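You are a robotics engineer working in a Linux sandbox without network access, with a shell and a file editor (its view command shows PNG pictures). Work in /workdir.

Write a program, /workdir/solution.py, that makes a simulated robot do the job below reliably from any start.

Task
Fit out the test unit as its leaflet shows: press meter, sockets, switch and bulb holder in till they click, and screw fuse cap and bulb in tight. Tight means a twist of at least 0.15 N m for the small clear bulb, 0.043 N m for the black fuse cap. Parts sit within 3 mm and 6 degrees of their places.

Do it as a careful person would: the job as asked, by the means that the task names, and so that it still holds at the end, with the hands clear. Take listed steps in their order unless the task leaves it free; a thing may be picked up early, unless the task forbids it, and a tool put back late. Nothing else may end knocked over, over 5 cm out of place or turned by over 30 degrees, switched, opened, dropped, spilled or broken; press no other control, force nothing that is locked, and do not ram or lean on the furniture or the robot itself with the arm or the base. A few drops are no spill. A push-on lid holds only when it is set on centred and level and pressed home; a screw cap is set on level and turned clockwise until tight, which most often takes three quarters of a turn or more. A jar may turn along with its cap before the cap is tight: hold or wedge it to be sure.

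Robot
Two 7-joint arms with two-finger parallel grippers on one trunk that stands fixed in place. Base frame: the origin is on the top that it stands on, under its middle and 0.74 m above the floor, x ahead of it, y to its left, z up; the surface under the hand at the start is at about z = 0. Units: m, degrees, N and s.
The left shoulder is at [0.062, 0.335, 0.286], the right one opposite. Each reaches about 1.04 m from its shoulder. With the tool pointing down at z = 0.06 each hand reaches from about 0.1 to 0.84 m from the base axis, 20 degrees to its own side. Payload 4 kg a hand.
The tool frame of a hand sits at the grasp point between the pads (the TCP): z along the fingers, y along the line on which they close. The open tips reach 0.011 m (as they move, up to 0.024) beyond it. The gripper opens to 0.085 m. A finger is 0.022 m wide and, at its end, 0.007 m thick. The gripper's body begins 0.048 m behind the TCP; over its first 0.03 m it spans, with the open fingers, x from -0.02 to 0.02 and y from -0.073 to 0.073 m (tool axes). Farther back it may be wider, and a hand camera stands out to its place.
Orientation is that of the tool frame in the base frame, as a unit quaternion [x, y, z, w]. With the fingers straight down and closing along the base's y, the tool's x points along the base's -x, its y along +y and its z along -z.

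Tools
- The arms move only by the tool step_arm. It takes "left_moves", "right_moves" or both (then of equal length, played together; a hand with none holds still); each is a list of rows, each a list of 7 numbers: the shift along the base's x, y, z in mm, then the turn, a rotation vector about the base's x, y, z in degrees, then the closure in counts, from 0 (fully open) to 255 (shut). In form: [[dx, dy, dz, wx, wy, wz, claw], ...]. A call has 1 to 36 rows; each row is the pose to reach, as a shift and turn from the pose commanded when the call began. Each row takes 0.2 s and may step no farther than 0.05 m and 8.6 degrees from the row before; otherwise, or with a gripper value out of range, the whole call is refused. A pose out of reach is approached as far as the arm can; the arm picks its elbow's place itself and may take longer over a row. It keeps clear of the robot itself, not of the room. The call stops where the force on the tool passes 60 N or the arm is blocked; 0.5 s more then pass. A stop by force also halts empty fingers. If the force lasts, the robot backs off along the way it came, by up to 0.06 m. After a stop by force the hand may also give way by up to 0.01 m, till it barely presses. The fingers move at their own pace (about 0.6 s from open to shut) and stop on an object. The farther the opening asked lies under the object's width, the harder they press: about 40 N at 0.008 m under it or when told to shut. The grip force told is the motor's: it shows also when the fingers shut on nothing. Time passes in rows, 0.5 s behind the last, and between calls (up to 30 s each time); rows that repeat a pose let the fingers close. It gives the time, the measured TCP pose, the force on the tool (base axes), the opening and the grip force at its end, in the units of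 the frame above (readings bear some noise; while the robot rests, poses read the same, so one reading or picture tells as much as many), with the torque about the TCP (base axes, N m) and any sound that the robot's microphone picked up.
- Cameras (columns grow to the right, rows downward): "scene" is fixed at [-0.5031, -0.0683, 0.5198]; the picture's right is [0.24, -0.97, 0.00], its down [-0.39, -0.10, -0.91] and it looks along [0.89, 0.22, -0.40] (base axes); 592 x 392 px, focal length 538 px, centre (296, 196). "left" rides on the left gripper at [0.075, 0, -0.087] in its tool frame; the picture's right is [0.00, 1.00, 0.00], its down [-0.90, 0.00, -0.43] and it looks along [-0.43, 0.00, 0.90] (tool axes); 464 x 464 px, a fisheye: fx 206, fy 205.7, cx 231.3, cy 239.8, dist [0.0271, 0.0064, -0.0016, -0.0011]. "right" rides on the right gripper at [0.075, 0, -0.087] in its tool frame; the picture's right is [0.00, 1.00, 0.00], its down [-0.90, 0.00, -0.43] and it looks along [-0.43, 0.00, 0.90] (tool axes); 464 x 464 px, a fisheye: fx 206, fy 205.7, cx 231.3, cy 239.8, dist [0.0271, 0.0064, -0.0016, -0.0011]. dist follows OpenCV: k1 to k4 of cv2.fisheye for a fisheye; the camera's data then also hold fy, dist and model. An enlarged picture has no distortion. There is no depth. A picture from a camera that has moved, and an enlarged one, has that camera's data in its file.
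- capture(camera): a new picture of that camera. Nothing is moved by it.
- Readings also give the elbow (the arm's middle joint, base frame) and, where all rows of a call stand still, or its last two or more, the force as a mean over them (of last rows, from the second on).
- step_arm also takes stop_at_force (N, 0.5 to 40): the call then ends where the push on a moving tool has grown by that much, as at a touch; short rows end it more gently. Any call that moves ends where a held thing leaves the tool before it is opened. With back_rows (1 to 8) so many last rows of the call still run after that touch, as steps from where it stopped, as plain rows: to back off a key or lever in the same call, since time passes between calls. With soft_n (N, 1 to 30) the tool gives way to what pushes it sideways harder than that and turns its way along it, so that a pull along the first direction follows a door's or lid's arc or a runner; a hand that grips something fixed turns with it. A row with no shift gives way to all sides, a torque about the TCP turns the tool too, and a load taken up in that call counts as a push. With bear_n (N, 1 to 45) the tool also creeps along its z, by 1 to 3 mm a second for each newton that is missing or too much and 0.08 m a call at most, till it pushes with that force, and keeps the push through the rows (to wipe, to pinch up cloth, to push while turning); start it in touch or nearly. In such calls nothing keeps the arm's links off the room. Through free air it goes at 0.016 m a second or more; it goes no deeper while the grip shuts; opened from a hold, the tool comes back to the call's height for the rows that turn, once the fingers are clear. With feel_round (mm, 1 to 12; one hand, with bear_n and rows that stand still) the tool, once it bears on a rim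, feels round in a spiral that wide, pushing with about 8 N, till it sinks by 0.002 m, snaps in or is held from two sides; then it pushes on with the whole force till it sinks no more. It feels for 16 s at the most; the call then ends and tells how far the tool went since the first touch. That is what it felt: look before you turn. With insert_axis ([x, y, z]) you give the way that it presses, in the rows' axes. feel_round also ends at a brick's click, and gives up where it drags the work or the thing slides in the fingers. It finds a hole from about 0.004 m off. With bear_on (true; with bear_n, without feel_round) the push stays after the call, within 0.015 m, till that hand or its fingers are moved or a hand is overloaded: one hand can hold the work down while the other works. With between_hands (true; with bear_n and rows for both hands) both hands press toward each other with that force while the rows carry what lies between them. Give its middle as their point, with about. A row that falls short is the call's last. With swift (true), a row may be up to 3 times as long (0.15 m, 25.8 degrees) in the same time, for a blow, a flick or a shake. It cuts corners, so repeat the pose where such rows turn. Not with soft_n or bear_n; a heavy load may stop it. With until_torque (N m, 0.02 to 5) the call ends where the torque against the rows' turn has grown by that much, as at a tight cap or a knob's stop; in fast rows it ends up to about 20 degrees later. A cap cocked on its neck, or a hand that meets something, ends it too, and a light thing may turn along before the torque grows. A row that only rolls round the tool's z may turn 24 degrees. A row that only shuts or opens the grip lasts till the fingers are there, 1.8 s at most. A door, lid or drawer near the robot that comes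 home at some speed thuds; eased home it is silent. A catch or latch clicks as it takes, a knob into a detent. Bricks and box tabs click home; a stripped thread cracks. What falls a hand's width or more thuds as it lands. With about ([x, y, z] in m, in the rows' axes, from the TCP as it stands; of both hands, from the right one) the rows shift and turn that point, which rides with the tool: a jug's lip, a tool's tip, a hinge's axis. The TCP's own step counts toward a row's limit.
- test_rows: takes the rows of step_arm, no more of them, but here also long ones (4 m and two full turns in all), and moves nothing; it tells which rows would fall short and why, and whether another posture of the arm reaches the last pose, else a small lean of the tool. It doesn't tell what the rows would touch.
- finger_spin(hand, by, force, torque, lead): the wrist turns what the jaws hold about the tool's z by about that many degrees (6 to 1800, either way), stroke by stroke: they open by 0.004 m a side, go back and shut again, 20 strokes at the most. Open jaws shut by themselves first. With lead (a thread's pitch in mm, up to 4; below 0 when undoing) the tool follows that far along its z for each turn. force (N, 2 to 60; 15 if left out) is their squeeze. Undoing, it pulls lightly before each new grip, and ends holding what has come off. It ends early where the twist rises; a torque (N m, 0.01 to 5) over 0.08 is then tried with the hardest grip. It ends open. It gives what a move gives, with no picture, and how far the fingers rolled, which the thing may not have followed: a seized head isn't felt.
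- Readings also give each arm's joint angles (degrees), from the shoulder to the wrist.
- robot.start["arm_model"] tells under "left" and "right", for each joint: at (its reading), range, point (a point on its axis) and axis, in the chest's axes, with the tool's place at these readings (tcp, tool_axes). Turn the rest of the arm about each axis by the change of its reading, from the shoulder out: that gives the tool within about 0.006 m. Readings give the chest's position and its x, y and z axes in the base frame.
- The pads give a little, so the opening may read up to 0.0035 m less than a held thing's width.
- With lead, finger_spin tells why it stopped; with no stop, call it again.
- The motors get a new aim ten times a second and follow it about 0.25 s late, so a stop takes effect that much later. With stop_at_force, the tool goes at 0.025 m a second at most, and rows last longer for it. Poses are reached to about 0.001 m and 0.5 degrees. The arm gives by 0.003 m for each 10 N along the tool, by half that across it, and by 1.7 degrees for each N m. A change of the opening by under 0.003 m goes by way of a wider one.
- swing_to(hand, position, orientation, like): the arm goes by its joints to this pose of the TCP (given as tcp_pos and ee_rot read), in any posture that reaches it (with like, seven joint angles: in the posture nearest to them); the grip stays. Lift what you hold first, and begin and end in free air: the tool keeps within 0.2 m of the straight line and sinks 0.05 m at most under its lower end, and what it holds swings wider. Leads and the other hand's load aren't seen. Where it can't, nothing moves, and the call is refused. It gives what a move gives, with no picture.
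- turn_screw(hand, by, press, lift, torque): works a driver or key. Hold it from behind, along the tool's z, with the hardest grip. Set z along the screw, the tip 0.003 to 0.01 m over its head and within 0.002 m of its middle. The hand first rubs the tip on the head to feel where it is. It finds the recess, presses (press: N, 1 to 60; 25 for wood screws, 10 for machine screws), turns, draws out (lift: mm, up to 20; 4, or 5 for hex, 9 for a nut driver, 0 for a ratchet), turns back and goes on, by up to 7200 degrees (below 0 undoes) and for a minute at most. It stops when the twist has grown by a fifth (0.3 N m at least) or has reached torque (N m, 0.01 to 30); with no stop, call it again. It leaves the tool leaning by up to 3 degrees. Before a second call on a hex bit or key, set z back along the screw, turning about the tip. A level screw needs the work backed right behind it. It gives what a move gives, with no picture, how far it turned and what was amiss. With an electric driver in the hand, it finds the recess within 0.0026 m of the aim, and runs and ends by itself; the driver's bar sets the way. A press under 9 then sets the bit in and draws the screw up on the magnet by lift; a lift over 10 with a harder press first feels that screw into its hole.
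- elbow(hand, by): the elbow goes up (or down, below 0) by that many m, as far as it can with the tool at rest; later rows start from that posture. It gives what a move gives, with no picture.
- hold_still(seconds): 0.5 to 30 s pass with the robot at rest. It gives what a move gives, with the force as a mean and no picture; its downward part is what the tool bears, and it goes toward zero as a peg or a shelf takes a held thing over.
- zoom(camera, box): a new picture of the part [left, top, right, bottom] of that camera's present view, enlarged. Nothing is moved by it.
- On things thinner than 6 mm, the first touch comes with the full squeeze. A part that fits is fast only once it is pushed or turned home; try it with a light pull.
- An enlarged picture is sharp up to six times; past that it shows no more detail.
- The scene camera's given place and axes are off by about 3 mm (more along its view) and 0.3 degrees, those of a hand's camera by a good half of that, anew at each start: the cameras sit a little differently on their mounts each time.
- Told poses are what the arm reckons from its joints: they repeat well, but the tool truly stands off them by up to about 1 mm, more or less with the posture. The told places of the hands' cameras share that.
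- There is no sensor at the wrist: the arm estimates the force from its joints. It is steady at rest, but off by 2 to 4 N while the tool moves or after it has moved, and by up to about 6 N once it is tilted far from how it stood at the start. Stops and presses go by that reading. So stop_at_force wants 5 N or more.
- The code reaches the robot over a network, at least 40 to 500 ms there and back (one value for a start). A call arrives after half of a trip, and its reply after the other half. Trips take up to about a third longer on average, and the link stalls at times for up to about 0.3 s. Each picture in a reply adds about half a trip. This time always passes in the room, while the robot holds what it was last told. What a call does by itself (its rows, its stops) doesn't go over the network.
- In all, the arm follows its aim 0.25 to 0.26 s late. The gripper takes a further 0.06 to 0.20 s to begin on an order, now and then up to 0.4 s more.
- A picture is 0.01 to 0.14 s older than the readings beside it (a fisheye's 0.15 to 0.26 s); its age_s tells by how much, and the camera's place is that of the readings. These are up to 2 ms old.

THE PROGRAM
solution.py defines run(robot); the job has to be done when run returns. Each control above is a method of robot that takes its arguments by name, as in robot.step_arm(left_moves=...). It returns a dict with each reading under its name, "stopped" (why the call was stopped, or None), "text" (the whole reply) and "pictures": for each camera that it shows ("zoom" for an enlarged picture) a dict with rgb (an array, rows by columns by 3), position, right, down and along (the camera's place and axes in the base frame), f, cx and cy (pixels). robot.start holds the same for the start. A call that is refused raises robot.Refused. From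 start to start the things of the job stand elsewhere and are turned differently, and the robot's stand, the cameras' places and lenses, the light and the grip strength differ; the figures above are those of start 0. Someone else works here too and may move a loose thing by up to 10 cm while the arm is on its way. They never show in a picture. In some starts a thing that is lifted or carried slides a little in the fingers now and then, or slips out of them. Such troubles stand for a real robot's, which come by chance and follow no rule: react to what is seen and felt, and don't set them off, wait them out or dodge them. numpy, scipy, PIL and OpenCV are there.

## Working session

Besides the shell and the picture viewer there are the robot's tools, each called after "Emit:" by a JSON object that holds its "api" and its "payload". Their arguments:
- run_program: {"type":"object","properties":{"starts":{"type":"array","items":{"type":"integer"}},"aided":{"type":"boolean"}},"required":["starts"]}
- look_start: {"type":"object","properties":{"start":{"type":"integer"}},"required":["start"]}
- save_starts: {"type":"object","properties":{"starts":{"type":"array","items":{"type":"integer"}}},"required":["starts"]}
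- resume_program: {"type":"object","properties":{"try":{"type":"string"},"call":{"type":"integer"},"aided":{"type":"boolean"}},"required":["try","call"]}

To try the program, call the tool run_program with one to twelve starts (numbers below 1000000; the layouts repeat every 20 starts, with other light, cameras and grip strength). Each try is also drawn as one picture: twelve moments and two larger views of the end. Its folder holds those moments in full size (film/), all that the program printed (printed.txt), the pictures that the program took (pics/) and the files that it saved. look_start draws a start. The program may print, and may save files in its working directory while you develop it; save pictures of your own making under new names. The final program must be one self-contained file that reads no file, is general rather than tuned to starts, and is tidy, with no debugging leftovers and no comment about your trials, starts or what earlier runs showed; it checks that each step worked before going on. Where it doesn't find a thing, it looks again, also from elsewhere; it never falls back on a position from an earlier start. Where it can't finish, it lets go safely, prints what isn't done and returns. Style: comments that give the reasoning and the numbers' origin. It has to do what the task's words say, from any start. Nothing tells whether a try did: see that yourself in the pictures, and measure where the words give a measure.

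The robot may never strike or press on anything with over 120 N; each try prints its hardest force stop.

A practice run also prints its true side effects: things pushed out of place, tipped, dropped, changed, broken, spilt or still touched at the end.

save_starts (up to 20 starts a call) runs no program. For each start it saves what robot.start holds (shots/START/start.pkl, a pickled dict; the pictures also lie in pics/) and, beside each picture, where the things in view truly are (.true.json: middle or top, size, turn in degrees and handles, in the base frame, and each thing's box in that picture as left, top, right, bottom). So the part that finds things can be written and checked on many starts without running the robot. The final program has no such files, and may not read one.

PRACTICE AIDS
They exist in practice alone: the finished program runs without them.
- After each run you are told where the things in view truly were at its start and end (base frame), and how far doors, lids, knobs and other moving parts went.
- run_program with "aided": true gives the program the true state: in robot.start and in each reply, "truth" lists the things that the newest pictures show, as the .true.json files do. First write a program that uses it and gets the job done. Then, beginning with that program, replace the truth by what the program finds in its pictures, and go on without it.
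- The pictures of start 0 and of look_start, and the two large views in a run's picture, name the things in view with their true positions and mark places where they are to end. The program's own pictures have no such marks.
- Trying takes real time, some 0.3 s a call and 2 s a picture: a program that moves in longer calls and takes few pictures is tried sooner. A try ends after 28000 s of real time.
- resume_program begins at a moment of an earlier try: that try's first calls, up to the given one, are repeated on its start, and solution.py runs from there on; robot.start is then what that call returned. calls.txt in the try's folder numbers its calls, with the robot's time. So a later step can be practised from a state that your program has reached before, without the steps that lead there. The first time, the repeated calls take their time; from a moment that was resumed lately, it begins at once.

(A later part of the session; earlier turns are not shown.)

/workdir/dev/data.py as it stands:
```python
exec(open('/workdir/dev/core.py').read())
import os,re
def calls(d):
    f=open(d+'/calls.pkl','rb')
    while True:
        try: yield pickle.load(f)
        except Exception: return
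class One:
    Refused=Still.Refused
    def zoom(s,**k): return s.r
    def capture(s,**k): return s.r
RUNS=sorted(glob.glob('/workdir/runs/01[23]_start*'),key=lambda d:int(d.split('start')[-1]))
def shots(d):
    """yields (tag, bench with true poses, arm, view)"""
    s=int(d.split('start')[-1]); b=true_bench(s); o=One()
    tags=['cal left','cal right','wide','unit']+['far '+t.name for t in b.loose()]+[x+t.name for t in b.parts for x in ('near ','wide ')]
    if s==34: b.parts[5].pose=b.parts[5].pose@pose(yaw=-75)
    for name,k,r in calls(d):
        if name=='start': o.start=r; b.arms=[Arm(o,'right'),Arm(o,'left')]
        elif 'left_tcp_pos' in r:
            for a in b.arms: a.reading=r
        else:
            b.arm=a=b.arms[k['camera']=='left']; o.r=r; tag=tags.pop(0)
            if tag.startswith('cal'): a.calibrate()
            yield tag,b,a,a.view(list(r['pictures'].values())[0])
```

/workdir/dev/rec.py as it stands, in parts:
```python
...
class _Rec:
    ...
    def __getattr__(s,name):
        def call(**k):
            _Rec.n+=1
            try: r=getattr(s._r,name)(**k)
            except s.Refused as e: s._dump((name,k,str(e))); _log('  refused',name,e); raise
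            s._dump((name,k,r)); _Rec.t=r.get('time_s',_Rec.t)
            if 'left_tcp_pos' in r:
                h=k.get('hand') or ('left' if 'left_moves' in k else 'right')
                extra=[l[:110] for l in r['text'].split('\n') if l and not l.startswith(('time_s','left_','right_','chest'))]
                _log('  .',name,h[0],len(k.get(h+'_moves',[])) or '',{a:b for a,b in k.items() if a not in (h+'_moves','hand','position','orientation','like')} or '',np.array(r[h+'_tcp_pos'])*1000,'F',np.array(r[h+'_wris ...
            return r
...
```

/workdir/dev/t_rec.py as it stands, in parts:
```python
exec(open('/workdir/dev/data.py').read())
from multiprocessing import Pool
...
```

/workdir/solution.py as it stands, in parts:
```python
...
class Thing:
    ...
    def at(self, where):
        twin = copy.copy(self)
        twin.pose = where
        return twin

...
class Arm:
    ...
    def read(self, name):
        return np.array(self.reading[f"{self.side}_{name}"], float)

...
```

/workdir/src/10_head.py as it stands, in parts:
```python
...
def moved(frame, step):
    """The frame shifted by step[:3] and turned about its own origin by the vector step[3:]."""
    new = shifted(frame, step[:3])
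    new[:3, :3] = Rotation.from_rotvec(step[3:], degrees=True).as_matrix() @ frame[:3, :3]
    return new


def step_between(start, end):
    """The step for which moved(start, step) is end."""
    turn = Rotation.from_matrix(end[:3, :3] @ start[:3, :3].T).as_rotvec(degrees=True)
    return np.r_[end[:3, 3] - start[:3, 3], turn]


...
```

Emit:
{"api": "run_program", "payload": {"starts": [40,49,51,52]}}

```text
start 40: the program ran to its end; ended at 646 s after 241 calls; force stops 0; side effects: none; picture: runs/014_start40/film.png
truly, at the start (base frame, m): panel meter middle [0.497, 0.392, 0.015], turned -175.0 degrees; black socket module middle [0.2, 0.288, 0.015], turned -51.0 degrees; white socket module middle [0.45, 0.286, 0.015], turned -108.0 degrees; red switch module middle [0.187, 0.059, 0.013], turned 111.0 degrees; black fuse cap middle [0.206, -0.162, 0.017], turned -82.0 degrees; white bulb holder middle [0.15, 0.22, 0.019], turned -45.0 degrees; small clear bulb middle [0.104, 0.074, 0.037], turned 65.0 degrees; test unit leaflet middle [0.457, -0.015, 0.133], turned -134.0 degrees; bulb stand middle [0.21, -0.03, 0.013], turned -135.0 degrees
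truly, at the end (base frame, m): panel meter middle [0.39, 0.187, 0.051], turned -135.0 degrees; black socket module middle [0.352, 0.245, 0.051], turned 45.0 degrees; white socket module middle [0.311, 0.204, 0.051], turned -135.0 degrees; red switch module middle [0.276, 0.168, 0.055], turned 45.0 degrees; black fuse cap middle [0.248, 0.141, 0.057], turned -50.0 degrees; white bulb holder middle [0.311, 0.11, 0.063], turned -45.0 degrees; small clear bulb middle [0.311, 0.11, 0.097], turned 37.0 degrees; test unit leaflet middle [0.457, -0.015, 0.133], turned -134.0 degrees; bulb stand middle [0.21, -0.03, 0.013], turned -135.0 degrees
switch: swing_to was refused: it found no way there; nothing moved
All parts are fitted.

start 49: the program ran to its end; ended at 534 s after 204 calls; force stops 0; side effects: none; picture: runs/014_start49/film.png
truly, at the start (base frame, m): panel meter middle [0.405, 0.268, 0.015], turned 73.0 degrees; black socket module middle [0.534, 0.318, 0.015], turned -111.0 degrees; white socket module middle [0.49, 0.213, 0.015], turned -173.0 degrees; red switch module middle [0.249, 0.281, 0.013], turned 136.0 degrees; black fuse cap middle [0.126, 0.062, 0.017], turned -94.0 degrees; white bulb holder middle [0.159, 0.011, 0.019], turned -137.0 degrees; small clear bulb middle [0.158, -0.202, 0.037], turned 120.0 degrees; test unit leaflet middle [0.474, -0.09, 0.133], turned -131.0 degrees; bulb stand middle [0.21, -0.101, 0.013], turned -135.0 degrees
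truly, at the end (base frame, m): panel meter middle [0.39, 0.116, 0.051], turned -135.0 degrees; black socket module middle [0.352, 0.174, 0.051], turned -135.0 degrees; white socket module middle [0.311, 0.133, 0.051], turned -135.0 degrees; red switch module middle [0.276, 0.098, 0.055], turned 45.0 degrees; black fuse cap middle [0.248, 0.07, 0.057], turned 63.0 degrees; white bulb holder middle [0.311, 0.04, 0.063], turned -134.0 degrees; small clear bulb middle [0.311, 0.04, 0.097], turned 149.0 degrees; test unit leaflet middle [0.474, -0.09, 0.133], turned -131.0 degrees; bulb stand middle [0.21, -0.101, 0.013], turned -135.0 degrees
All parts are fitted.

start 51: the program ran to its end; ended at 323 s after 197 calls; force stops 0; side effects: none; picture: runs/014_start51/film.png
truly, at the start (base frame, m): panel meter middle [0.213, 0.201, 0.015], turned -43.0 degrees; black socket module middle [0.374, 0.263, 0.015], turned -90.0 degrees; white socket module middle [0.458, 0.247, 0.015], turned -161.0 degrees; red switch module middle [0.372, -0.24, 0.013], turned -139.0 degrees; black fuse cap middle [0.399, -0.196, 0.017], turned 170.0 degrees; white bulb holder middle [0.184, 0.051, 0.019], turned 39.0 degrees; small clear bulb middle [0.24, -0.072, 0.037], turned 37.0 degrees; bulb stand middle [0.42, -0.123, 0.013], turned -90.0 degrees; test unit leaflet middle [0.614, 0.102, 0.133], turned -90.0 degrees
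truly, at the end (base frame, m): panel meter middle [0.394, 0.158, 0.051], turned -90.0 degrees; black socket module middle [0.326, 0.172, 0.051], turned -89.0 degrees; white socket module middle [0.326, 0.114, 0.051], turned -90.0 degrees; red switch module middle [0.326, 0.064, 0.055], turned -90.0 degrees; white bulb holder middle [0.184, 0.051, 0.019], turned 39.0 degrees; small clear bulb middle [0.24, -0.072, 0.037], turned 37.0 degrees
switch: it is no longer where it was seen
fuse cap: it has slid in the fingers
fuse cap: it is no longer where it was seen
fuse cap: there is no clear way for the hand
fuse cap: there is no clear way for the hand
fuse cap: there is no clear way for the hand
fuse cap: there is no clear way for the hand
fuse cap: there is no clear way for the hand
fuse cap: there is no clear way for the hand
fuse cap: there is no clear way for the hand
fuse cap: there is no clear way for the hand
fuse cap: there is no clear way for the hand
fuse cap: there is no clear way for the hand
Stopping: the fuse cap could not be fitted
The hand stays where it is: there is no clear way for the hand
Not fitted: fuse cap, bulb holder, bulb

start 52: the program ran to its end; ended at 648 s after 280 calls; force stops 0; side effects: none; picture: runs/014_start52/film.png
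truly, at the start (base frame, m): panel meter middle [0.544, 0.302, 0.015], turned 107.0 degrees; black socket module middle [0.275, 0.307, 0.015], turned 96.0 degrees; white socket module middle [0.326, 0.367, 0.015], turned -166.0 degrees; red switch module middle [0.142, 0.204, 0.013], turned -16.0 degrees; black fuse cap middle [0.108, -0.203, 0.017], turned 50.0 degrees; white bulb holder middle [0.211, 0.181, 0.019], turned -58.0 degrees; small clear bulb middle [0.135, -0.01, 0.037], turned 147.0 degrees; test unit leaflet middle [0.474, -0.097, 0.133], turned -136.0 degrees; bulb stand middle [0.21, -0.101, 0.013], turned -135.0 degrees
truly, at the end (base frame, m): panel meter middle [0.39, 0.116, 0.051], turned -135.0 degrees; black socket module middle [0.352, 0.174, 0.051], turned 45.0 degrees; white socket module middle [0.311, 0.133, 0.051], turned -135.0 degrees; red switch module middle [0.276, 0.098, 0.055], turned -135.0 degrees; black fuse cap middle [0.108, -0.203, 0.017], turned 50.0 degrees; white bulb holder middle [0.211, 0.181, 0.019], turned -58.0 degrees; small clear bulb middle [0.135, -0.01, 0.037], turned 147.0 degrees; test unit leaflet middle [0.474, -0.097, 0.133], turned -136.0 degrees; bulb stand middle [0.21, -0.101, 0.013], turned -135.0 degrees
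fuse cap: it is no longer where it was seen
fuse cap: it is no longer where it was seen
fuse cap: it is no longer where it was seen
fuse cap: it is no longer where it was seen
fuse cap: it is no longer where it was seen
fuse cap: there is no clear way for the hand
fuse cap: it is no longer where it was seen
fuse cap: it is no longer where it was seen
fuse cap: it is no longer where it was seen
fuse cap: it is no longer where it was seen
fuse cap: it is no longer where it was seen
fuse cap: it is no longer where it was seen
Stopping: the fuse cap could not be fitted
Not fitted: fuse cap, bulb holder, bulb
```

```bash
cd /workdir && sed -i "s/if l and not l.startswith(('time_s','left_','right_','chest'))/if l and not l.startswith(('time_s','left_','right_','chest')) and 'joints allow' not in l/" dev/rec.py && cat > dev/lg.sh <<'EOF'
#!/bin/bash
# lg.sh run from to : log lines between call numbers
awk -v a=$2 -v b=$3 '$1>=a && $1<=b' /workdir/runs/$1/log.txt | sed -E "s/ (left|right) joints allow[^]]*\]//; s/step_arm //; s/\{'stop_at_force': ([0-9]+)\}/sf\1/; s/ +/ /g; s/\[ /[/g; s/\. / /g; s/\.0([],])/\1/g" | cut -c1-${4:-190}
EOF
chmod +x dev/lg.sh; dev/lg.sh 014_start40 20 62; grep -E "finger_spin|refused" runs/014_start40/log.txt | cut -c1-20,110-400
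```

```text
21 t62 rec [285 -194 15.] bulb holder 0.42 [303.9, -241.4, -0, -0.4, 0, 0]
21 t62 rec [285 -194 15.] bulb holder 0.49 [319.7, -225.3, 22, -39.2, 44.9, 95.6]
22 t62 rec [579 232 15.] fuse cap 0.31 [599.3, 227.4, -0.1, -0.2, 0, 0]
22 t62 rec [579 232 15.] fuse cap 0.44 [591.3, 248.8, 2.6, 14, 74.9, 0.4]
22 t62 scan puzzles [[285, -194, 15], [579, 232, 15]] missing ['meter']
22 t62 look at [103 -424 15.]
23 t76  r 13 [348.2 13.4 330.2] F [-1.6 -0.2 0.5] w 85.0 0.0 q [48 19 -2 79 1 82 0]
24 t80  swing_to r [218.7 -140.6 876.4] F [0.3 -3 1.1] w 85.0 0.0 q [48 -12 1 22 -3 105 1]
25 t83  swing_to l [426.8 72.4 330.1] F [-0.2 -1.2 0.1] w 85.0 0.0 q [33 19 -2 79 1 82 -1]
26 t87  l 15 [186.3 -269.3 214.6] F [-0.1 -1.1 -0.4] w 85.0 0.1 q [77 46 -2 54 2 80 -59]
28 t87 rec [235 -67 15.] switch 0.10 [272.2, -95.7, 0, 135.9, 0, 0]
28 t87 rec [235 -67 15.] fuse cap 0.14 [276.6, -81.4, 2.5, -134.1, 74.8, -0.7]
28 t87 scan puzzles [[235, -67, 15]] missing ['meter']
28 t87 look at [285 -194 15.]
29 t95  l 6 [187.2 -230.4 256.5] F [0 -0.9 -0.3] w 85.0 0.0 q [71 39 -12 60 8 81 -22]
30 t95 scan puzzles [] missing ['meter']
30 t95 look at [579 232 15.]
31 t100  l 17 [500.7 162.9 255.3] F [0.1 -0.4 0 ] w 85.0 0.0 q [20 25 -2 84 1 71 18]
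33 t100 rec [395 111 15.] white socket 0.20 [419.8, 171.4, -0, 44.9, 0, 0]
33 t100 rec [395 111 15.] bulb holder 0.25 [436.7, 187.6, 22.1, 7.1, 86.4, 145.8]
34 t100 rec [503 373 15.] meter 0.71 [498, 389.8, 0.1, -174.8, 0, 0]
34 t100 rec [503 373 15.] switch 0.46 [499.4, 378.9, 25.4, -87, 0, 180]
35 t100 rec [807 504 15.] bulb holder 0.43 [837.5, 520.2, 0.1, 37.2, 0, -0]
35 t100 rec [807 504 15.] bulb holder 0.45 [836.3, 499.7, 22.1, -163.1, 44, 94.7]
36 t100 rec [202 -196 15.] white socket 0.39 [218.8, -216.5, 0, 68.9, 0, -0]
36 t100 rec [202 -196 15.] bulb holder 0.48 [233, -189.5, 22.1, -27.5, 45.2, 94.5]
36 t100 scan puzzles [[395, 111, 15], [807, 504, 15], [202, -196, 15]] missing []
36 t100 look at [482 399 26.]
37 t122  l 6 [520.5 199.1 132.2] F [0.6 0.2 0.4] w 85.0 0.0 q [21 33 7 95 -5 52 -12]
38 t122 rec [498 390 15.] meter 0.77 [498.4, 391.8, 0.2, -175.4, 0, 0]
38 t122 rec [498 390 15.] fuse cap 0.48 [491.6, 398.2, 2.2, -153.7, 74.4, 3.8]
40 t122 rec [421 138 15.] bulb holder 0.00 [405.3, 180.3, 0, 0, 0, 0]
40 t122 rec [421 138 15.] bulb holder 0.09 [432.5, 196.3, 22.1, -29.3, 44.4, 95.7]
40 t122 scan puzzles [[421, 138, 15]] missing []
40 t122 MOVE meter left -> unit [391.5, 186.5, 36.1, -134.9, 0, 0.1] grasp 0.0 w 43/54 src 1.1 tgt 1.5 [-0, 0, 43.9, -180, 0, 0]
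41 t133  l 2 [520.3 199.3 132 ] F [0.5 0.3 0.4] w 53.0 0.2 q [21 33 7 95 -5 51 -11]
42 t135  l 9 [498.6 391.8 88.7] F [-1.3 0 0.3] w 53.0 0.0 q [-2 34 9 105 -8 42 11]
43 t136  l 2 [498.8 391.6 89.2] F [-1.2 -0.3 0.1] w 53.0 0.0 q [-2 34 9 105 -8 42 11]
44 t136 refine meter True 0.56 [-0.5 -0.7 -0.2 0 -0 0.2]
45 t140  l 10 sf7 [497.4 391.1 43.6] F [0.8 0.5 -0.1] w 53.0 0.1 q [-2 39 8 107 -9 35 11]
46 t140 refine meter True 0.57 [0.1 0.1 0.5 -0 0 0.3]
47 t142  l 2 [497.7 391.1 43.8] F [0.8 0.6 -0.5] w 43.3 28.2 q [-2 39 8 107 -9 35 11]
48 t143  l 5 [497.5 391.5 89.2] F [0.3 -0.6 -1.5] w 43.3 27.4 q [-2 34 9 105 -8 42 10]
49 t146  l 11 [391.1 186 125.2] F [-0.2 -0.8 -0.8] w 43.3 27.6 q [38 22 19 118 -10 40 -58]
50 t146 held [-0.5 0.4 -0.2 -0 0.5 0.1]
51 t146 refine unit True 0.73 [-0.1 0.6 0.1 0.1 -0 -0.1]
52 t148  l 2 [391.9 187.4 108.1] F [0.6 -0.6 -0.4] w 43.3 27.8 q [36 25 17 119 -12 38 -55]
53 t149  l 1 [390.7 188.3 102.8] F [-0.2 -1.5 -1.3] w 43.3 27.8 q [35 25 17 120 -13 37 -55]
54 t154  l 18 sf7 [390.6 187 79.9] F [-2.6 -0.1 -1.3] w 43.3 27.3 q [35 28 16 121 -14 33 -54] heard: snap stopped in row 18 (left hand): the force on the tool changed by as much as was asked
55 t156  l 19 sf18 [390.6 187 79.9] F [-3 0.3 1.3] w 43.3 27.7 q [35 28 16 121 -14 33 -54] stopped in row 10 (left hand): the force on the tool changed by as much as was asked; the commanded
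56 t159  l 2 [390.6 187.1 79.9] F [0.9 0.9 -0.1] w 53.8 0.0 q [35 28 16 121 -14 33 -54]
57 t160  l 5 [391.8 186.9 124.9] F [1 -0.7 -1.2] w 53.8 0.1 q [37 23 18 118 -11 41 -57]
58 t160 refine unit True 0.82 [0.2 0.4 0 -0 0 0.1]
59 t160 refine meter True 0.54 [-1.2 -1.2 -0.2 0 -0.1 0 ]
59 t160 look at [201 287 28.]
60 t163  l 3 [358.7 160.3 133.8] F [0.7 -0.9 -0.3] w 53.8 0.3 q [43 20 17 120 -8 41 -60]
61 t163 rec [201 287 15.] black socket 0.84 [200.6, 287.6, -0.6, 128.8, 0, -0]
61 t163 rec [201 287 15.] black socket 0.67 [208.5, 273.1, 13.7, 128.8, 82.6, 0.4]
62 t163 scan puzzles [] missing []
62 t163 MOVE black socket right -> unit [353.4, 245.3, 36.3, -135, 0.1, -0] grasp 0.0 w 35/46 src 1.0 tgt 1.5 [-0, -0, 45.1, -90, 0, 0]
119 t263   refused s
119 t263 SETBACK swi
169 t409   . finger_5 -0.1 -1.7] w 24.2 0.0 q [  8  26 -48 136  41  30  80] fingers rolled: 716.0 strokes: 6 stopped: the twist at the wrist rose to the torque asked for
170 t420   . finger_7  0.  -1. ] w 25.0 0.1 q [  7  27 -49 136  42  31  84] fingers rolled: 2.0 strokes: 2 stopped: the twist at the wrist rose to the torque asked for
234 t597   . finger_3 -3.4  0.9] w 64.4 0.1 q [  84   42   41   90  -31   60 -175] fingers rolled: 920.0 strokes: 6
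235 t624   . finger_9 -1.2  0.7] w 65.1 0.0 q [  74   38   22   90  -17   55 -119] fingers rolled: 143.0 strokes: 3 stopped: the twist at the wrist rose to the torque asked for
236 t636   . finger_2 -0.7  0.7] w 63.6 0.1 q [  74   38   23   90  -18   55 -122] fingers rolled: 1.0 strokes: 2 stopped: the twist at the wrist rose to the torque asked for
```

```bash
cd /workdir && cat > dev/replay.py <<'EOF'
# replay.py run call... : re-runs the run's own solution.py on its recorded replies; draws the best fits made at these calls
import sys,pickle,glob,numpy as np,cv2
d='/workdir/runs/'+sys.argv[1]; want=[int(a) for a in sys.argv[2:]]
C={}; exec(open('/workdir/dev/data.py').read(),C)
G={}; exec(compile(open(d+'/solution.py').read(),d+'/solution.py','exec'),G); G['_Rec'].out='/tmp/replay.log'; open('/tmp/replay.log','w')
class Done(BaseException): pass
class Replay:
    class Refused(Exception): pass
    def __init__(s): s.it=C['calls'](d); s.start=next(s.it)[2]
    def __getattr__(s,name):
        def call(**k):
            if G['_Rec'].n>max(want): raise Done()
            n,_,r=next(s.it); assert n==name,(n,name,G['_Rec'].n)
            if isinstance(r,str): raise s.Refused(r)
            return r
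        return call
best={}; f0=G['fit']
def fit(t,v,o,*a,**k):
    r=f0(t,v,o,*a,**k); n=G['_Rec'].n
    if n in want and r[1]>=best.get(n,(-1,))[0]: best[n]=(r[1],v,t.at(r[0]),[x.at(x.pose) for x in o])
    return r
G['fit']=fit
try: G['run'](Replay(),False)
except Done: pass
C['visible_outline']=G['visible_outline']
C['grid']([C['draw'](v,[t],o,f'{n} {t.name} {s:.2f}') for n,(s,v,t,o) in best.items()],3)
EOF
python - <<'EOF'
exec(open('/workdir/dev/data.py').read())
seen=set()
for d in glob.glob('/workdir/runs/014*'):
  for n,k,r in calls(d):
    if isinstance(r,dict):
        for l in r['text'].split('\n'):
            if not l.startswith(('time_s','left_','right_','chest')) and 'joints allow' not in l:
                key=re.sub(r'[-\d.]+|left|right','',l)[:150]
                if key not in seen: seen.add(key); print(n,l[:420])
EOF
grep -n -E "SETBACK|MOVE" runs/014_start51/log.txt | cut -c1-150 | head -9;  grep -E "SETBACK|MOVE" runs/014_start52/log.txt | cut -c1-150 | head -9; dev/lg.sh 014_start40 115 123
```

```text
zoom 1.75 times; it has an f, cx and cy of its own
capture taken
step_arm heard: snap
step_arm stopped in row 19 (right hand): the force on the tool changed by as much as was asked; the commanded pose now lies on the row's line, as far along as the tool got
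finger_spin fingers rolled: 910.0
finger_spin strokes: 6
finger_spin stopped: the twist at the wrist rose to the torque asked for
elbow left hand out of reach, approached as far as the arm can: row 1
step_arm the right tool went since the first touch: [-0.001, 0.0023, -0.0198]
step_arm stopped in row 4 (right hand): it sank and bears again, or is held from two sides; the commanded pose is now the measured one
36:23 t48 MOVE meter right -> unit [393.5, 158.2, 35.8, -89.9, 0.0, 0.0] grasp 0.0 w 55/66 src 1.0 tgt 1.1 [0.0, -0.0, 41.7, 90.0, -0.0, 0.0]
66:49 t97 MOVE black socket right -> unit [327.2, 172.1, 35.9, 90.2, 0.1, -0.0] grasp 0.0 w 39/50 src 1.2 tgt 1.5 [0.0, -0.0, 44.5, 0.0, 0.0, 0.0]
92:72 t133 MOVE white socket right -> unit [325.3, 112.5, 36.7, 90.2, -0.0, 0.1] grasp 0.0 w 39/50 src 1.5 tgt 1.2 [0.0, -0.0, 44.5, 0.0, 0.0, 0.0]
118:95 t168 MOVE switch right -> unit [325.0, 62.9, 42.2, 90.2, -0.1, 0.1] grasp 0.0 w 25/36 src 1.6 tgt 1.3 [0.0, 0.0, 39.7, -0.0, 0.0, -0.0]
123:99 t175 SETBACK it is no longer where it was seen
136:107 t182 MOVE switch right -> unit [325.0, 62.9, 42.2, 90.2, -0.1, 0.1] grasp 0.0 w 25/36 src 1.4 tgt 1.3 [0.0, -0.0, 39.7, 0.0, 0.0, 0.0]
161:129 t216 MOVE fuse cap right -> unit [325.1, 24.2, 41.8, -29.9, 0.1, -0.0] grasp 0.0 w 16/27 src 1.5 tgt 1.2 [0.0, -0.0, 46.6, 90.0, -0.0, 0.0]
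176:143 t236 SETBACK it has slid in the fingers
193:157 t254 MOVE fuse cap right -> stand [419.6, -91.9, 6.5, 1.1, -0.0, 0.1] grasp 4.0 w 16/27 src 4.6 tgt 2.8 [-11.1, -0.0, 44.1, 0.2, -14.7, -0.0]
40 t138 MOVE meter left -> unit [390.0, 116.3, 36.0, -135.1, 0.0, 0.0] grasp 0.0 w 43/54 src 1.3 tgt 1.6 [-0.0, 0.0, 43.9, -180.0, 0.0, 0.0]
69 t195 MOVE black socket right -> unit [355.1, 175.3, 36.4, 44.9, -0.1, -0.0] grasp 0.0 w 39/50 src 1.2 tgt 1.6 [-0.0, -0.0, 44.5, -0.0, -0.0, 0.0]
94 t250 MOVE white socket left -> unit [311.7, 133.4, 37.1, 45.0, -0.1, 0.0] grasp 0.0 w 39/50 src 2.2 tgt 2.0 [-0.0, 0.0, 44.5, 0.0, -0.0, -0.1]
120 t303 MOVE switch right -> unit [277.9, 98.1, 41.9, -135.0, 0.0, -0.0] grasp 1.6 w 25/36 src 3.2 tgt 1.3 [5.0, -0.0, 39.7, -180.0, -0.0, -0.0]
146 t360 MOVE fuse cap left -> stand [230.6, -79.6, 5.8, 89.8, 0.0, 0.0] grasp 0.7 w 16/27 src 2.4 tgt 1.5 [-2.6, -0.0, 47.3, -180.0, -10.0, -0.0]
154 t384 SETBACK it is no longer where it was seen
163 t398 MOVE fuse cap left -> stand [230.6, -79.6, 5.8, 89.8, 0.0, 0.0] grasp 0.7 w 16/27 src 2.4 tgt 1.5 [-2.6, 0.0, 47.3, 180.0, -10.0, 0.0]
167 t412 SETBACK it is no longer where it was seen
174 t422 MOVE fuse cap left -> stand [230.6, -79.6, 5.8, 89.8, 0.0, 0.0] grasp 0.7 w 16/27 src 2.5 tgt 1.5 [-2.6, -0.0, 47.3, -180.0, -10.0, -0.0]
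115 t258  l 14 [345.5 186.5 121.3] F [0.7 -0.5 0.1] w 49.9 0.1 q [23 19 -5 125 4 36 10]
116 t258 rec [188 59 13.] switch 0.90 [187.1, 58.3, -0.2, 110.7, 0, -0]
116 t258 rec [188 59 13.] switch 0.63 [154.5, 44.2, 9.9, 115.4, 1.6, 83.3]
117 t258 scan puzzles [] missing []
117 t258 MOVE switch right -> unit [276.2, 168.1, 41.6, 45.1, -0, 0] grasp 0.0 w 25/36 src 1.8 tgt 1.3 [-0, -0, 39.7, -0, -0, 0]
118 t263  l 10 [427.6 72.8 330.6] F [-0.8 -0.2 -1.8] w 49.9 0.0 q [30 19 -7 79 2 82 -2]
119 t263 refused swing_to it found no way there; nothing moved
119 t263 SETBACK swing_to was refused: it found no way there; nothing moved
119 t263 look at [187 58 17.]
120 t266  l 8 [390.2 54.7 121.2] F [-0.1 -0.3 0.3] w 49.9 0.0 q [30 31 -14 105 10 46 30]
121 t266 rec [187 58 13.] switch 0.77 [187.1, 58.3, 0, 110.8, 0, -0]
121 t266 rec [187 58 13.] switch 0.42 [164.9, 88.7, 6.7, -75.9, 81.7, -1.1]
123 t266 rec [373 87 15.] switch 0.09 [414.1, 54.7, 0.1, 136.2, 0, 0]
123 t266 rec [373 87 15.] bulb holder 0.20 [342.7, 90.9, 22, 143.5, 41, 95.1]
123 t266 scan puzzles [[373, 87, 15]] missing []
123 t266 MOVE switch right -> unit [276.2, 168.1, 41.6, 45.1, -0, 0] grasp 0.0 w 25/36 src 1.8 tgt 1.3 [-0, -0, 39.7, -0, -0, 0]
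```

```bash
cd /workdir; export OMP_NUM_THREADS=1 OPENBLAS_NUM_THREADS=1; dev/lg.sh 014_start51 97 100 130; dev/lg.sh 014_start51 131 168 130; python dev/replay.py 014_start51 99 133 135 142 148 161
```

```text
97 t174  r 10 [373.4 -238.9 84.4] F [0.4 -1.4 2.6] w 35.6 0.0 q [13 25 -4 126 4 30 22]
98 t175  r 2 [373.3 -239.3 84.7] F [0.3 -1.1 0 ] w 35.6 0.1 q [13 25 -4 126 4 29 22]
99 t175 refine switch False 0.09 [0 0 0 0 0 0.]
99 t175 SETBACK it is no longer where it was seen
100 t176  r 2 [373.2 -239.3 84.6] F [0.4 -1.6 0 ] w 35.6 0.1 q [13 25 -4 126 4 29 22]
131 t223  r 9 [399.5 -195.4 106.9] F [-1.7 -1.2 1.7] w 27.7 0.0 q [9 26 -16 118 12 38 56]
132 t224  r 2 [399.1 -195.2 107.2] F [-1.6 -0.7 0.6] w 27.7 0.0 q [10 26 -16 118 12 38 56]
133 t224 refine fuse cap True 0.46 [-0.5 -1.1 0.5 0 0 0.4]
134 t228  r 12 sf7 [398.2 -195.7 47.2] F [1.4 -0.7 1.7] w 27.7 0.0 q [12 34 -13 121 16 27 54]
135 t228 refine fuse cap True 0.76 [-0.4 1.6 1.6 -0 -0 1.1]
136 t229  r 1 sf7 [397.8 -194.5 49.8] F [0.9 -0.8 1 ] w 27.7 0.1 q [12 33 -13 121 16 27 54]
137 t229 refine fuse cap True 0.74 [0.3 -0.3 -0.4 0 0 -1.3]
138 t230  r 1 sf7 [397.8 -194.5 48.2] F [0.4 0.7 2.9] w 27.7 0.1 q [13 34 -13 121 16 27 53]
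139 t231  r 2 [398.7 -195.1 49.3] F [0.3 -0.1 3.4] w 15.8 43.0 q [12 33 -13 121 16 27 53]
140 t233  r 7 [398.5 -194.8 109.2] F [0.6 -0.4 0.7] w 15.8 42.4 q [9 26 -17 118 12 38 56]
141 t236  r 9 [325 24 147.8] F [1 -1.2 0.7] w 15.8 42.9 q [44 29 -12 101 7 51 1]
142 t236 held [-1.8 -1 -1.3 -0.1 -7.6 -0.1]
143 t236 refine unit True 0.97 [0.5 0.8 0.2 -0 -0.1 0 ]
143 t236 SETBACK it has slid in the fingers
144 t237  r 1 [324.8 23.9 148.8] F [0.9 -0.7 1.1] w 15.8 42.8 q [44 29 -12 101 7 51 1]
145 t239  r 7 [418.4 -97.6 111.5] F [0.5 -0.4 1.3] w 15.8 42.5 q [22 28 -12 113 4 34 25]
146 t239 held [2.4 0.5 0.6 -0.3 6.2 0 ]
147 t239 refine stand True 0.79 [-0.8 -0.3 -0.3 0 0.1 -0.6]
148 t241  r 4 [418.9 -94.4 81.6] F [0.4 -0.7 2.6] w 15.8 43.1 q [26 34 -8 108 6 38 21]
149 t242  r 1 [418.7 -96.3 75.7] F [0.8 -0.3 2.8] w 15.8 42.6 q [26 34 -8 109 6 37 21]
150 t244  r 18 sf7 [418.9 -95.9 75.4] F [0.7 -0.8 1.6] w 15.8 42.7 q [26 34 -8 109 6 36 21] stopped in row 4 (right hand): the for
151 t248  r 4 {'bear_n': 8, 'feel_round': 3, 'insert_axis': [0, 0, -1]} [418.1 -93.5 55.4] F [-0.3 -0.2 2.9] w 15.8 42.6 q [27 37 
152 t249  r 2 [418.1 -93.6 55.3] F [0 -0.2 1.7] w 27.7 0.0 q [27 37 -8 109 7 34 21]
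153 t251  r 6 [418.3 -93.4 115.4] F [0.6 0.5 0.7] w 27.7 0.0 q [26 30 -10 106 5 44 22]
153 t251 look at [420 -93 28.]
154 t254  r 10 [461.8 -294.3 133.2] F [1 1 1.5] w 27.7 0.1 q [11 26 8 110 -4 45 -1]
155 t254 rec [420 -93 23.] fuse cap 0.45 [417.8, -89.5, 7.9, 0.1, 0, 0]
155 t254 rec [420 -93 23.] fuse cap 0.61 [410, -73.7, 28.6, -62.9, 74.7, -0.9]
156 t254 refine stand True 0.97 [1.3 1.1 0.6 0.1 -0 1.7]
157 t254 scan puzzles [] missing []
157 t254 MOVE fuse cap right -> stand [419.6, -91.9, 6.5, 1.1, -0, 0.1] grasp 4.0 w 16/27 src 4.6 tgt 2.8 [-11.1, -0, 44.1, 0.2, -
158 t259  r 2 [461.8 -294.1 133.4] F [-0.2 0.6 1.5] w 27.7 0.2 q [11 26 8 110 -4 45 -1]
159 t264  r 19 [428.5 -108.4 95.3] F [0.5 -3.5 1 ] w 27.7 0.1 q [-1 55 2 97 -52 77 -24]
160 t265  r 2 [428.3 -108.4 95.7] F [0.4 -3.5 1.2] w 27.7 0.1 q [-1 55 2 97 -52 77 -24]
161 t265 refine fuse cap False 0.45 [0 0 0 0 0 0.]
161 t265 SETBACK it is no longer where it was seen
162 t266  r 2 [428.3 -108.4 95.6] F [-0.1 -3.5 1.1] w 27.7 0.1 q [-1 55 2 97 -52 77 -24]
163 t268  r 5 [428.3 -108.4 140.6] F [0 -3.3 2.9] w 27.7 0.0 q [-1 50 2 97 -51 80 -28]
164 t268 scan puzzles [] missing ['fuse cap']
164 t268 look at [215 100 10.]
165 t273  r 22 [273.1 11.5 252.3] F [-0.4 -0.7 0.5] w 27.7 0.0 q [49 17 -11 98 3 66 -21]
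167 t273 rec [-55 -186 15.] bulb 0.21 [-50.9, -182, -0.3, -0.2, 0, -0]
167 t273 rec [-55 -186 15.] fuse cap 0.39 [-67.3, -208, 2.5, 92.2, 75.1, -0.6]
167 t273 scan puzzles [[-55, -186, 15]] missing ['fuse cap']
167 t273 look at [-55 -186 15.]
168 t278  r 4 [348.4 12 330.1] F [0.3 -0.2 1.2] w 27.7 0.1 q [42 19 -11 79 4 82 -3]
switch: it is no longer where it was seen
fuse cap: it has slid in the fingers
```

View /workdir/view/a.png

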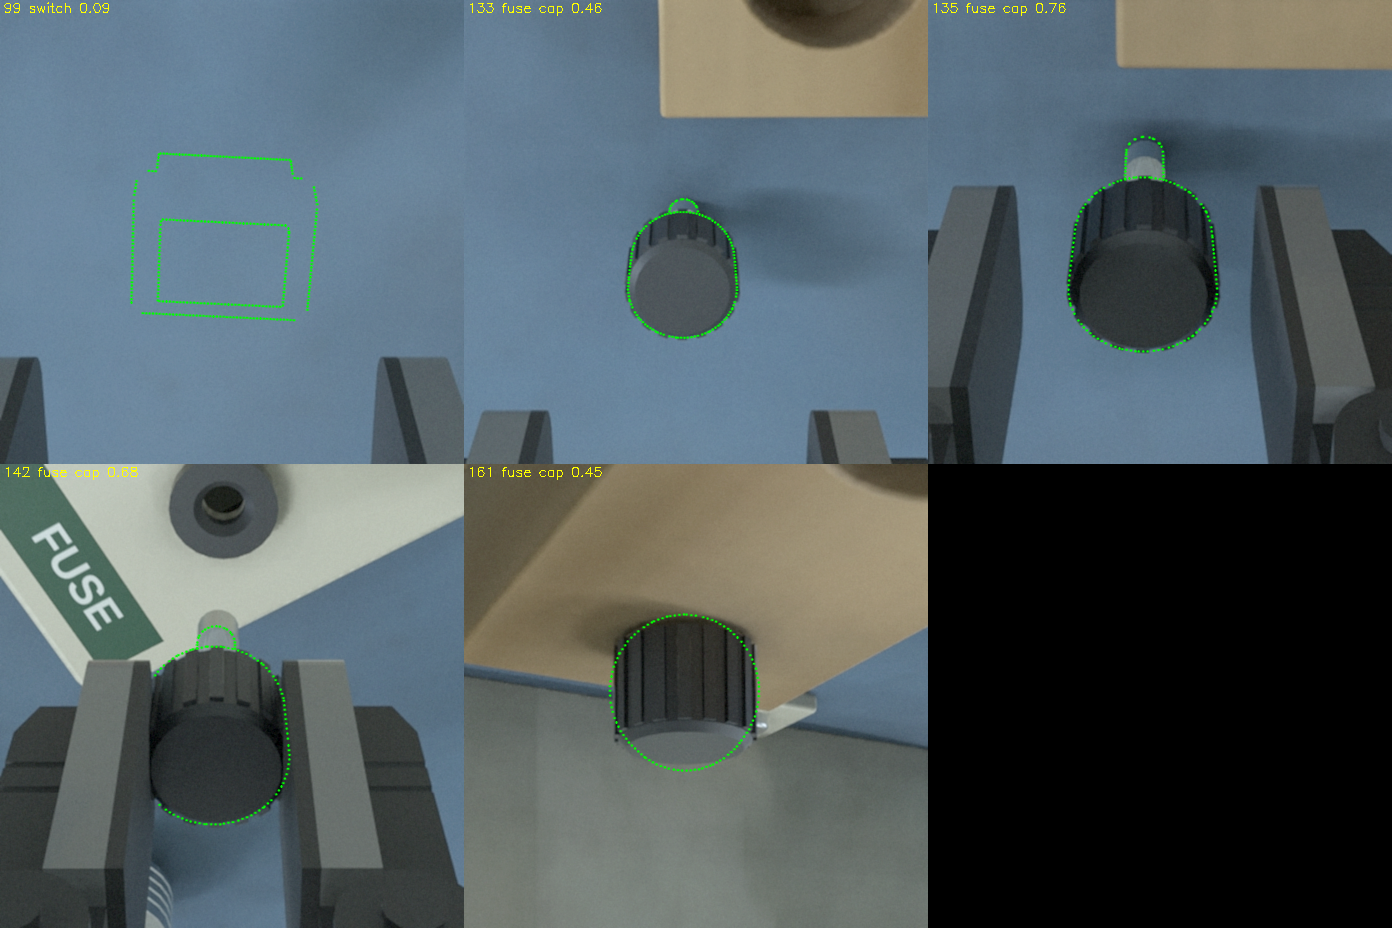

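```bash
cd /workdir && export OMP_NUM_THREADS=1 OPENBLAS_NUM_THREADS=1; dev/lg.sh 014_start51 169 200 130 | head -14;  dev/lg.sh 014_start52 151 154 130; python dev/replay.py 014_start52 46 48 50 154 167 > /dev/null; cat > /tmp/t9.py <<'EOF'
exec(open('/workdir/dev/data.py').read())
d='/workdir/runs/014_start49'; aim={}; last={}; i=0
for n,k,r in calls(d):
    i+=1
    if not isinstance(r,dict) or 'left_tcp_pos' not in r: continue
    h=k.get('hand') or ('left' if 'left_moves' in k else 'right')
    P=moved(np.eye(4),np.r_[1000*np.array(r[h+'_tcp_pos']),Rotation.from_quat(r[h+'_ee_rot']).as_rotvec(degrees=True)])
    if n=='swing_to': aim[h]=moved(np.eye(4),np.r_[1000*np.array(k['position']),Rotation.from_quat(k['orientation']).as_rotvec(degrees=True)])
    elif n=='step_arm' and h in aim:
        st=np.array(k[h+'_moves'][-1][:6])
        if r['stopped']: st=st*((P[:3,3]-aim[h][:3,3])@st[:3])/(st[:3]@st[:3])
        aim[h]=moved(aim[h],st)
        if 30<i<85: print(i-1,st.round(1),'err',step_between(aim[h],P).round(1),'stop'*bool(r['stopped']))
EOF
python /tmp/t9.py | sed -E 's/ +/ /g'
```

```text
169 t281  swing_to r [218.9 -140.9 876 ] F [1.4 -2.6 0.8] w 27.7 0.1 q [48 -12 1 22 -2 105 1]
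170 t284  swing_to l [427.2 73.1 330 ] F [-0.9 -1 1.3] w 85.3 0.1 q [34 19 -2 79 0 82 0]
171 t288  l 16 [44.2 -152.3 254 ] F [-1.9 -0.7 0.2] w 85.3 0.0 q [78 28 -21 82 10 72 -20]
172 t288 scan puzzles [] missing ['fuse cap']
172 t288 look at [450 247 10.]
173 t293  l 16 [370.5 178.4 249.2] F [-0.7 -1 0.5] w 85.3 0.0 q [28 9 2 108 -1 63 15]
175 t293 rec [620 376 15.] bulb 0.36 [652.7, 355.5, 0.1, 0.1, -0, -0]
175 t293 rec [620 376 15.] bulb holder 0.60 [655.8, 371.4, 22, 126.2, 45.2, 94.2]
175 t293 scan puzzles [[620, 376, 15]] missing ['fuse cap']
175 t293 look at [620 376 15.]
176 t298  l 8 [541.4 306.6 254.3] F [-0.9 -2.2 0.1] w 85.3 0.1 q [9 26 10 83 -5 72 42]
178 t298 rec [618 359 15.] bulb holder 0.37 [688.6, 364.1, 0, 74.7, 0, -0]
178 t298 rec [618 359 15.] bulb holder 0.61 [668.8, 358.3, 22.1, 117.8, 44.9, 93.6]
180 t298 rec [642 683 15.] bulb holder 0.47 [618.5, 712.8, 0.5, 86.6, 0, -0]
151 t381  l 22 [104.1 -200.8 107.7] F [-0.1 0.3 2 ] w 27.9 0.0 q [60 48 -37 82 20 58 82]
152 t383  elbow l {'by': 0.0512486484323299} [104.5 -201.1 108.6] F [-0.8 1 0.3] w 27.9 0.0 q [77 43 -5 83 -8 56 104] left hand ou
153 t384  l 2 [104.5 -201.1 108.3] F [-0.6 0.4 1.3] w 27.9 0.1 q [77 43 -5 83 -8 56 104]
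154 t384 refine fuse cap False 0.42 [0 0 0 0 0 0.]
154 t384 SETBACK it is no longer where it was seen
30 [ 1.5 -1.7 -44.5 -0.1 -0.3 -0.1] err [-0.3 -0.1 -0.1 0. -0.1 0.2] 
32 [-0.1 0.4 1.5 -0.1 0.1 -0.1] err [ 0.3 -0.5 -0.3 0.1 -0.2 0.3] 
34 [0. 0. 0. 0. 0. 0.] err [-0. -0. 0. 0.2 0.1 -0.2] 
35 [ 0. 0. 45. 0. 0. 0.] err [ 0.2 -0.7 -0.3 0.1 0.1 -0.2] 
36 [ -15.1 -143.3 41.3 0. -0.2 145.1] err [ 0.4 0.2 0.3 0.1 -0.1 0.2] 
37 [-1. -8.1 -8.1 -0.2 0.1 6.9] err [-0.3 -0.5 -0.1 0.2 -0.1 0.1] 
40 [ -2.1 3.3 -12.6 -0.7 -0.3 -0. ] err [-0.4 -0.2 -0.5 -0.2 -0. -0. ] 
41 [ 0. -0.2 -4.6 0.4 -0.1 0.1] err [-0.6 -0.1 -0.1 0.1 0. -0.1] 
42 [ 0.2 -0.1 -24.8 -0.2 -0.1 0.1] err [ 0.2 -1. 0. 0.4 0.4 -0.1] stop
43 [ 0. 0. -0.1 0. 0. 0. ] err [ 0.1 -0.9 0. 0.2 0.2 -0.1] stop
44 [0. 0. 0. 0. 0. 0.] err [ 0.2 -0.1 -0.2 0.2 0.2 -0.1] 
45 [ 0. 0. 45. 0. 0. 0.] err [-0.4 -0. -0.1 -0.2 0.2 -0.2] 
48 [-42.4 133.8 10.5 0.8 0.1 -14.8] err [ 0.1 -0.1 -0.4 -0.3 -0.2 0. ] 
51 [ 1.5 -238.8 195.2 0.4 0.2 -70.3] err [-0.1 -0.8 0.5 0.3 -0.1 -0.1] 
54 [0. 0. 0. 0. 0. 0.] err [ 0.2 -0.1 -0.4 0.1 0.1 -0.1] 
55 [ 104.6 246.8 -240.2 -0.1 -0.1 13.6] err [-0.3 0.5 0.5 -0.1 -0.1 0.2] 
56 [0. 0. 0. 0. 0. 0.] err [-0.5 0.3 0.8 -0.1 -0.1 0.1] 
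58 [ 2.5 -1.7 -45.7 0.2 0.2 0. ] err [-0.3 -0.4 0.1 0.2 0.1 0. ] 
60 [-0.1 0.7 0.8 -0.3 -0.1 -0. ] err [-0.1 0.3 0.6 0. -0.1 0. ] 
62 [0. 0. 0. 0. 0. 0.] err [-0.1 0.3 0.4 0. -0.1 0. ] 
63 [ 0. 0. 45. 0. 0. 0.] err [-0.2 0.4 -0.2 0. -0.1 0. ] 
64 [-183.3 -144.9 36.1 0.3 0.2 -23.7] err [ 0.1 0.1 0.1 -0.1 0. -0.1] 
67 [ 1.4 0.9 -15.2 -0.2 -0.5 0.4] err [-0.2 -0. -0.5 0.1 0.2 -0. ] 
68 [ 0.3 0.1 -4.4 -0.3 -0.1 -0.1] err [ 0.1 -0.6 0. 0.3 -0.1 0.2] 
69 [ -0.3 0.5 -25.3 -0.2 0.3 -0.2] err [-0.5 -1.2 -0. 0.7 -0.5 0.1] stop
70 [ 0. 0. -0.1 0. 0. 0. ] err [-0.4 -1.2 0. 0.5 -0.4 0.2] stop
71 [0. 0. 0. 0. 0. 0.] err [-0.2 0. -0.2 0. 0.2 0.2] 
72 [ 0. 0. 45. 0. 0. 0.] err [ 0.3 0.4 0.4 -0. 0.1 0.1] 
75 [-15.3 -98.2 9.8 0.5 -0. -15.2] err [-0.4 -0.5 -0.4 0.3 0.1 0.1] 
78 [153.2 136.3 -46.5 -0.2 -0.1 67. ] err [-0.2 0.7 -0.6 0.1 -0. -0. ] 
79 [0. 0. 0. 0. 0. 0.] err [-0.3 -0.3 -0.3 0.1 -0. -0.1] 
81 [ 0.2 0.1 -44.4 -0.2 0.3 0.3] err [-0.2 -0.5 -0.4 -0.1 -0.2 0.1] 
83 [0. 0. 0. 0. 0. 0.] err [-0.1 0.7 0.1 -0.2 0.1 0.1] 
```

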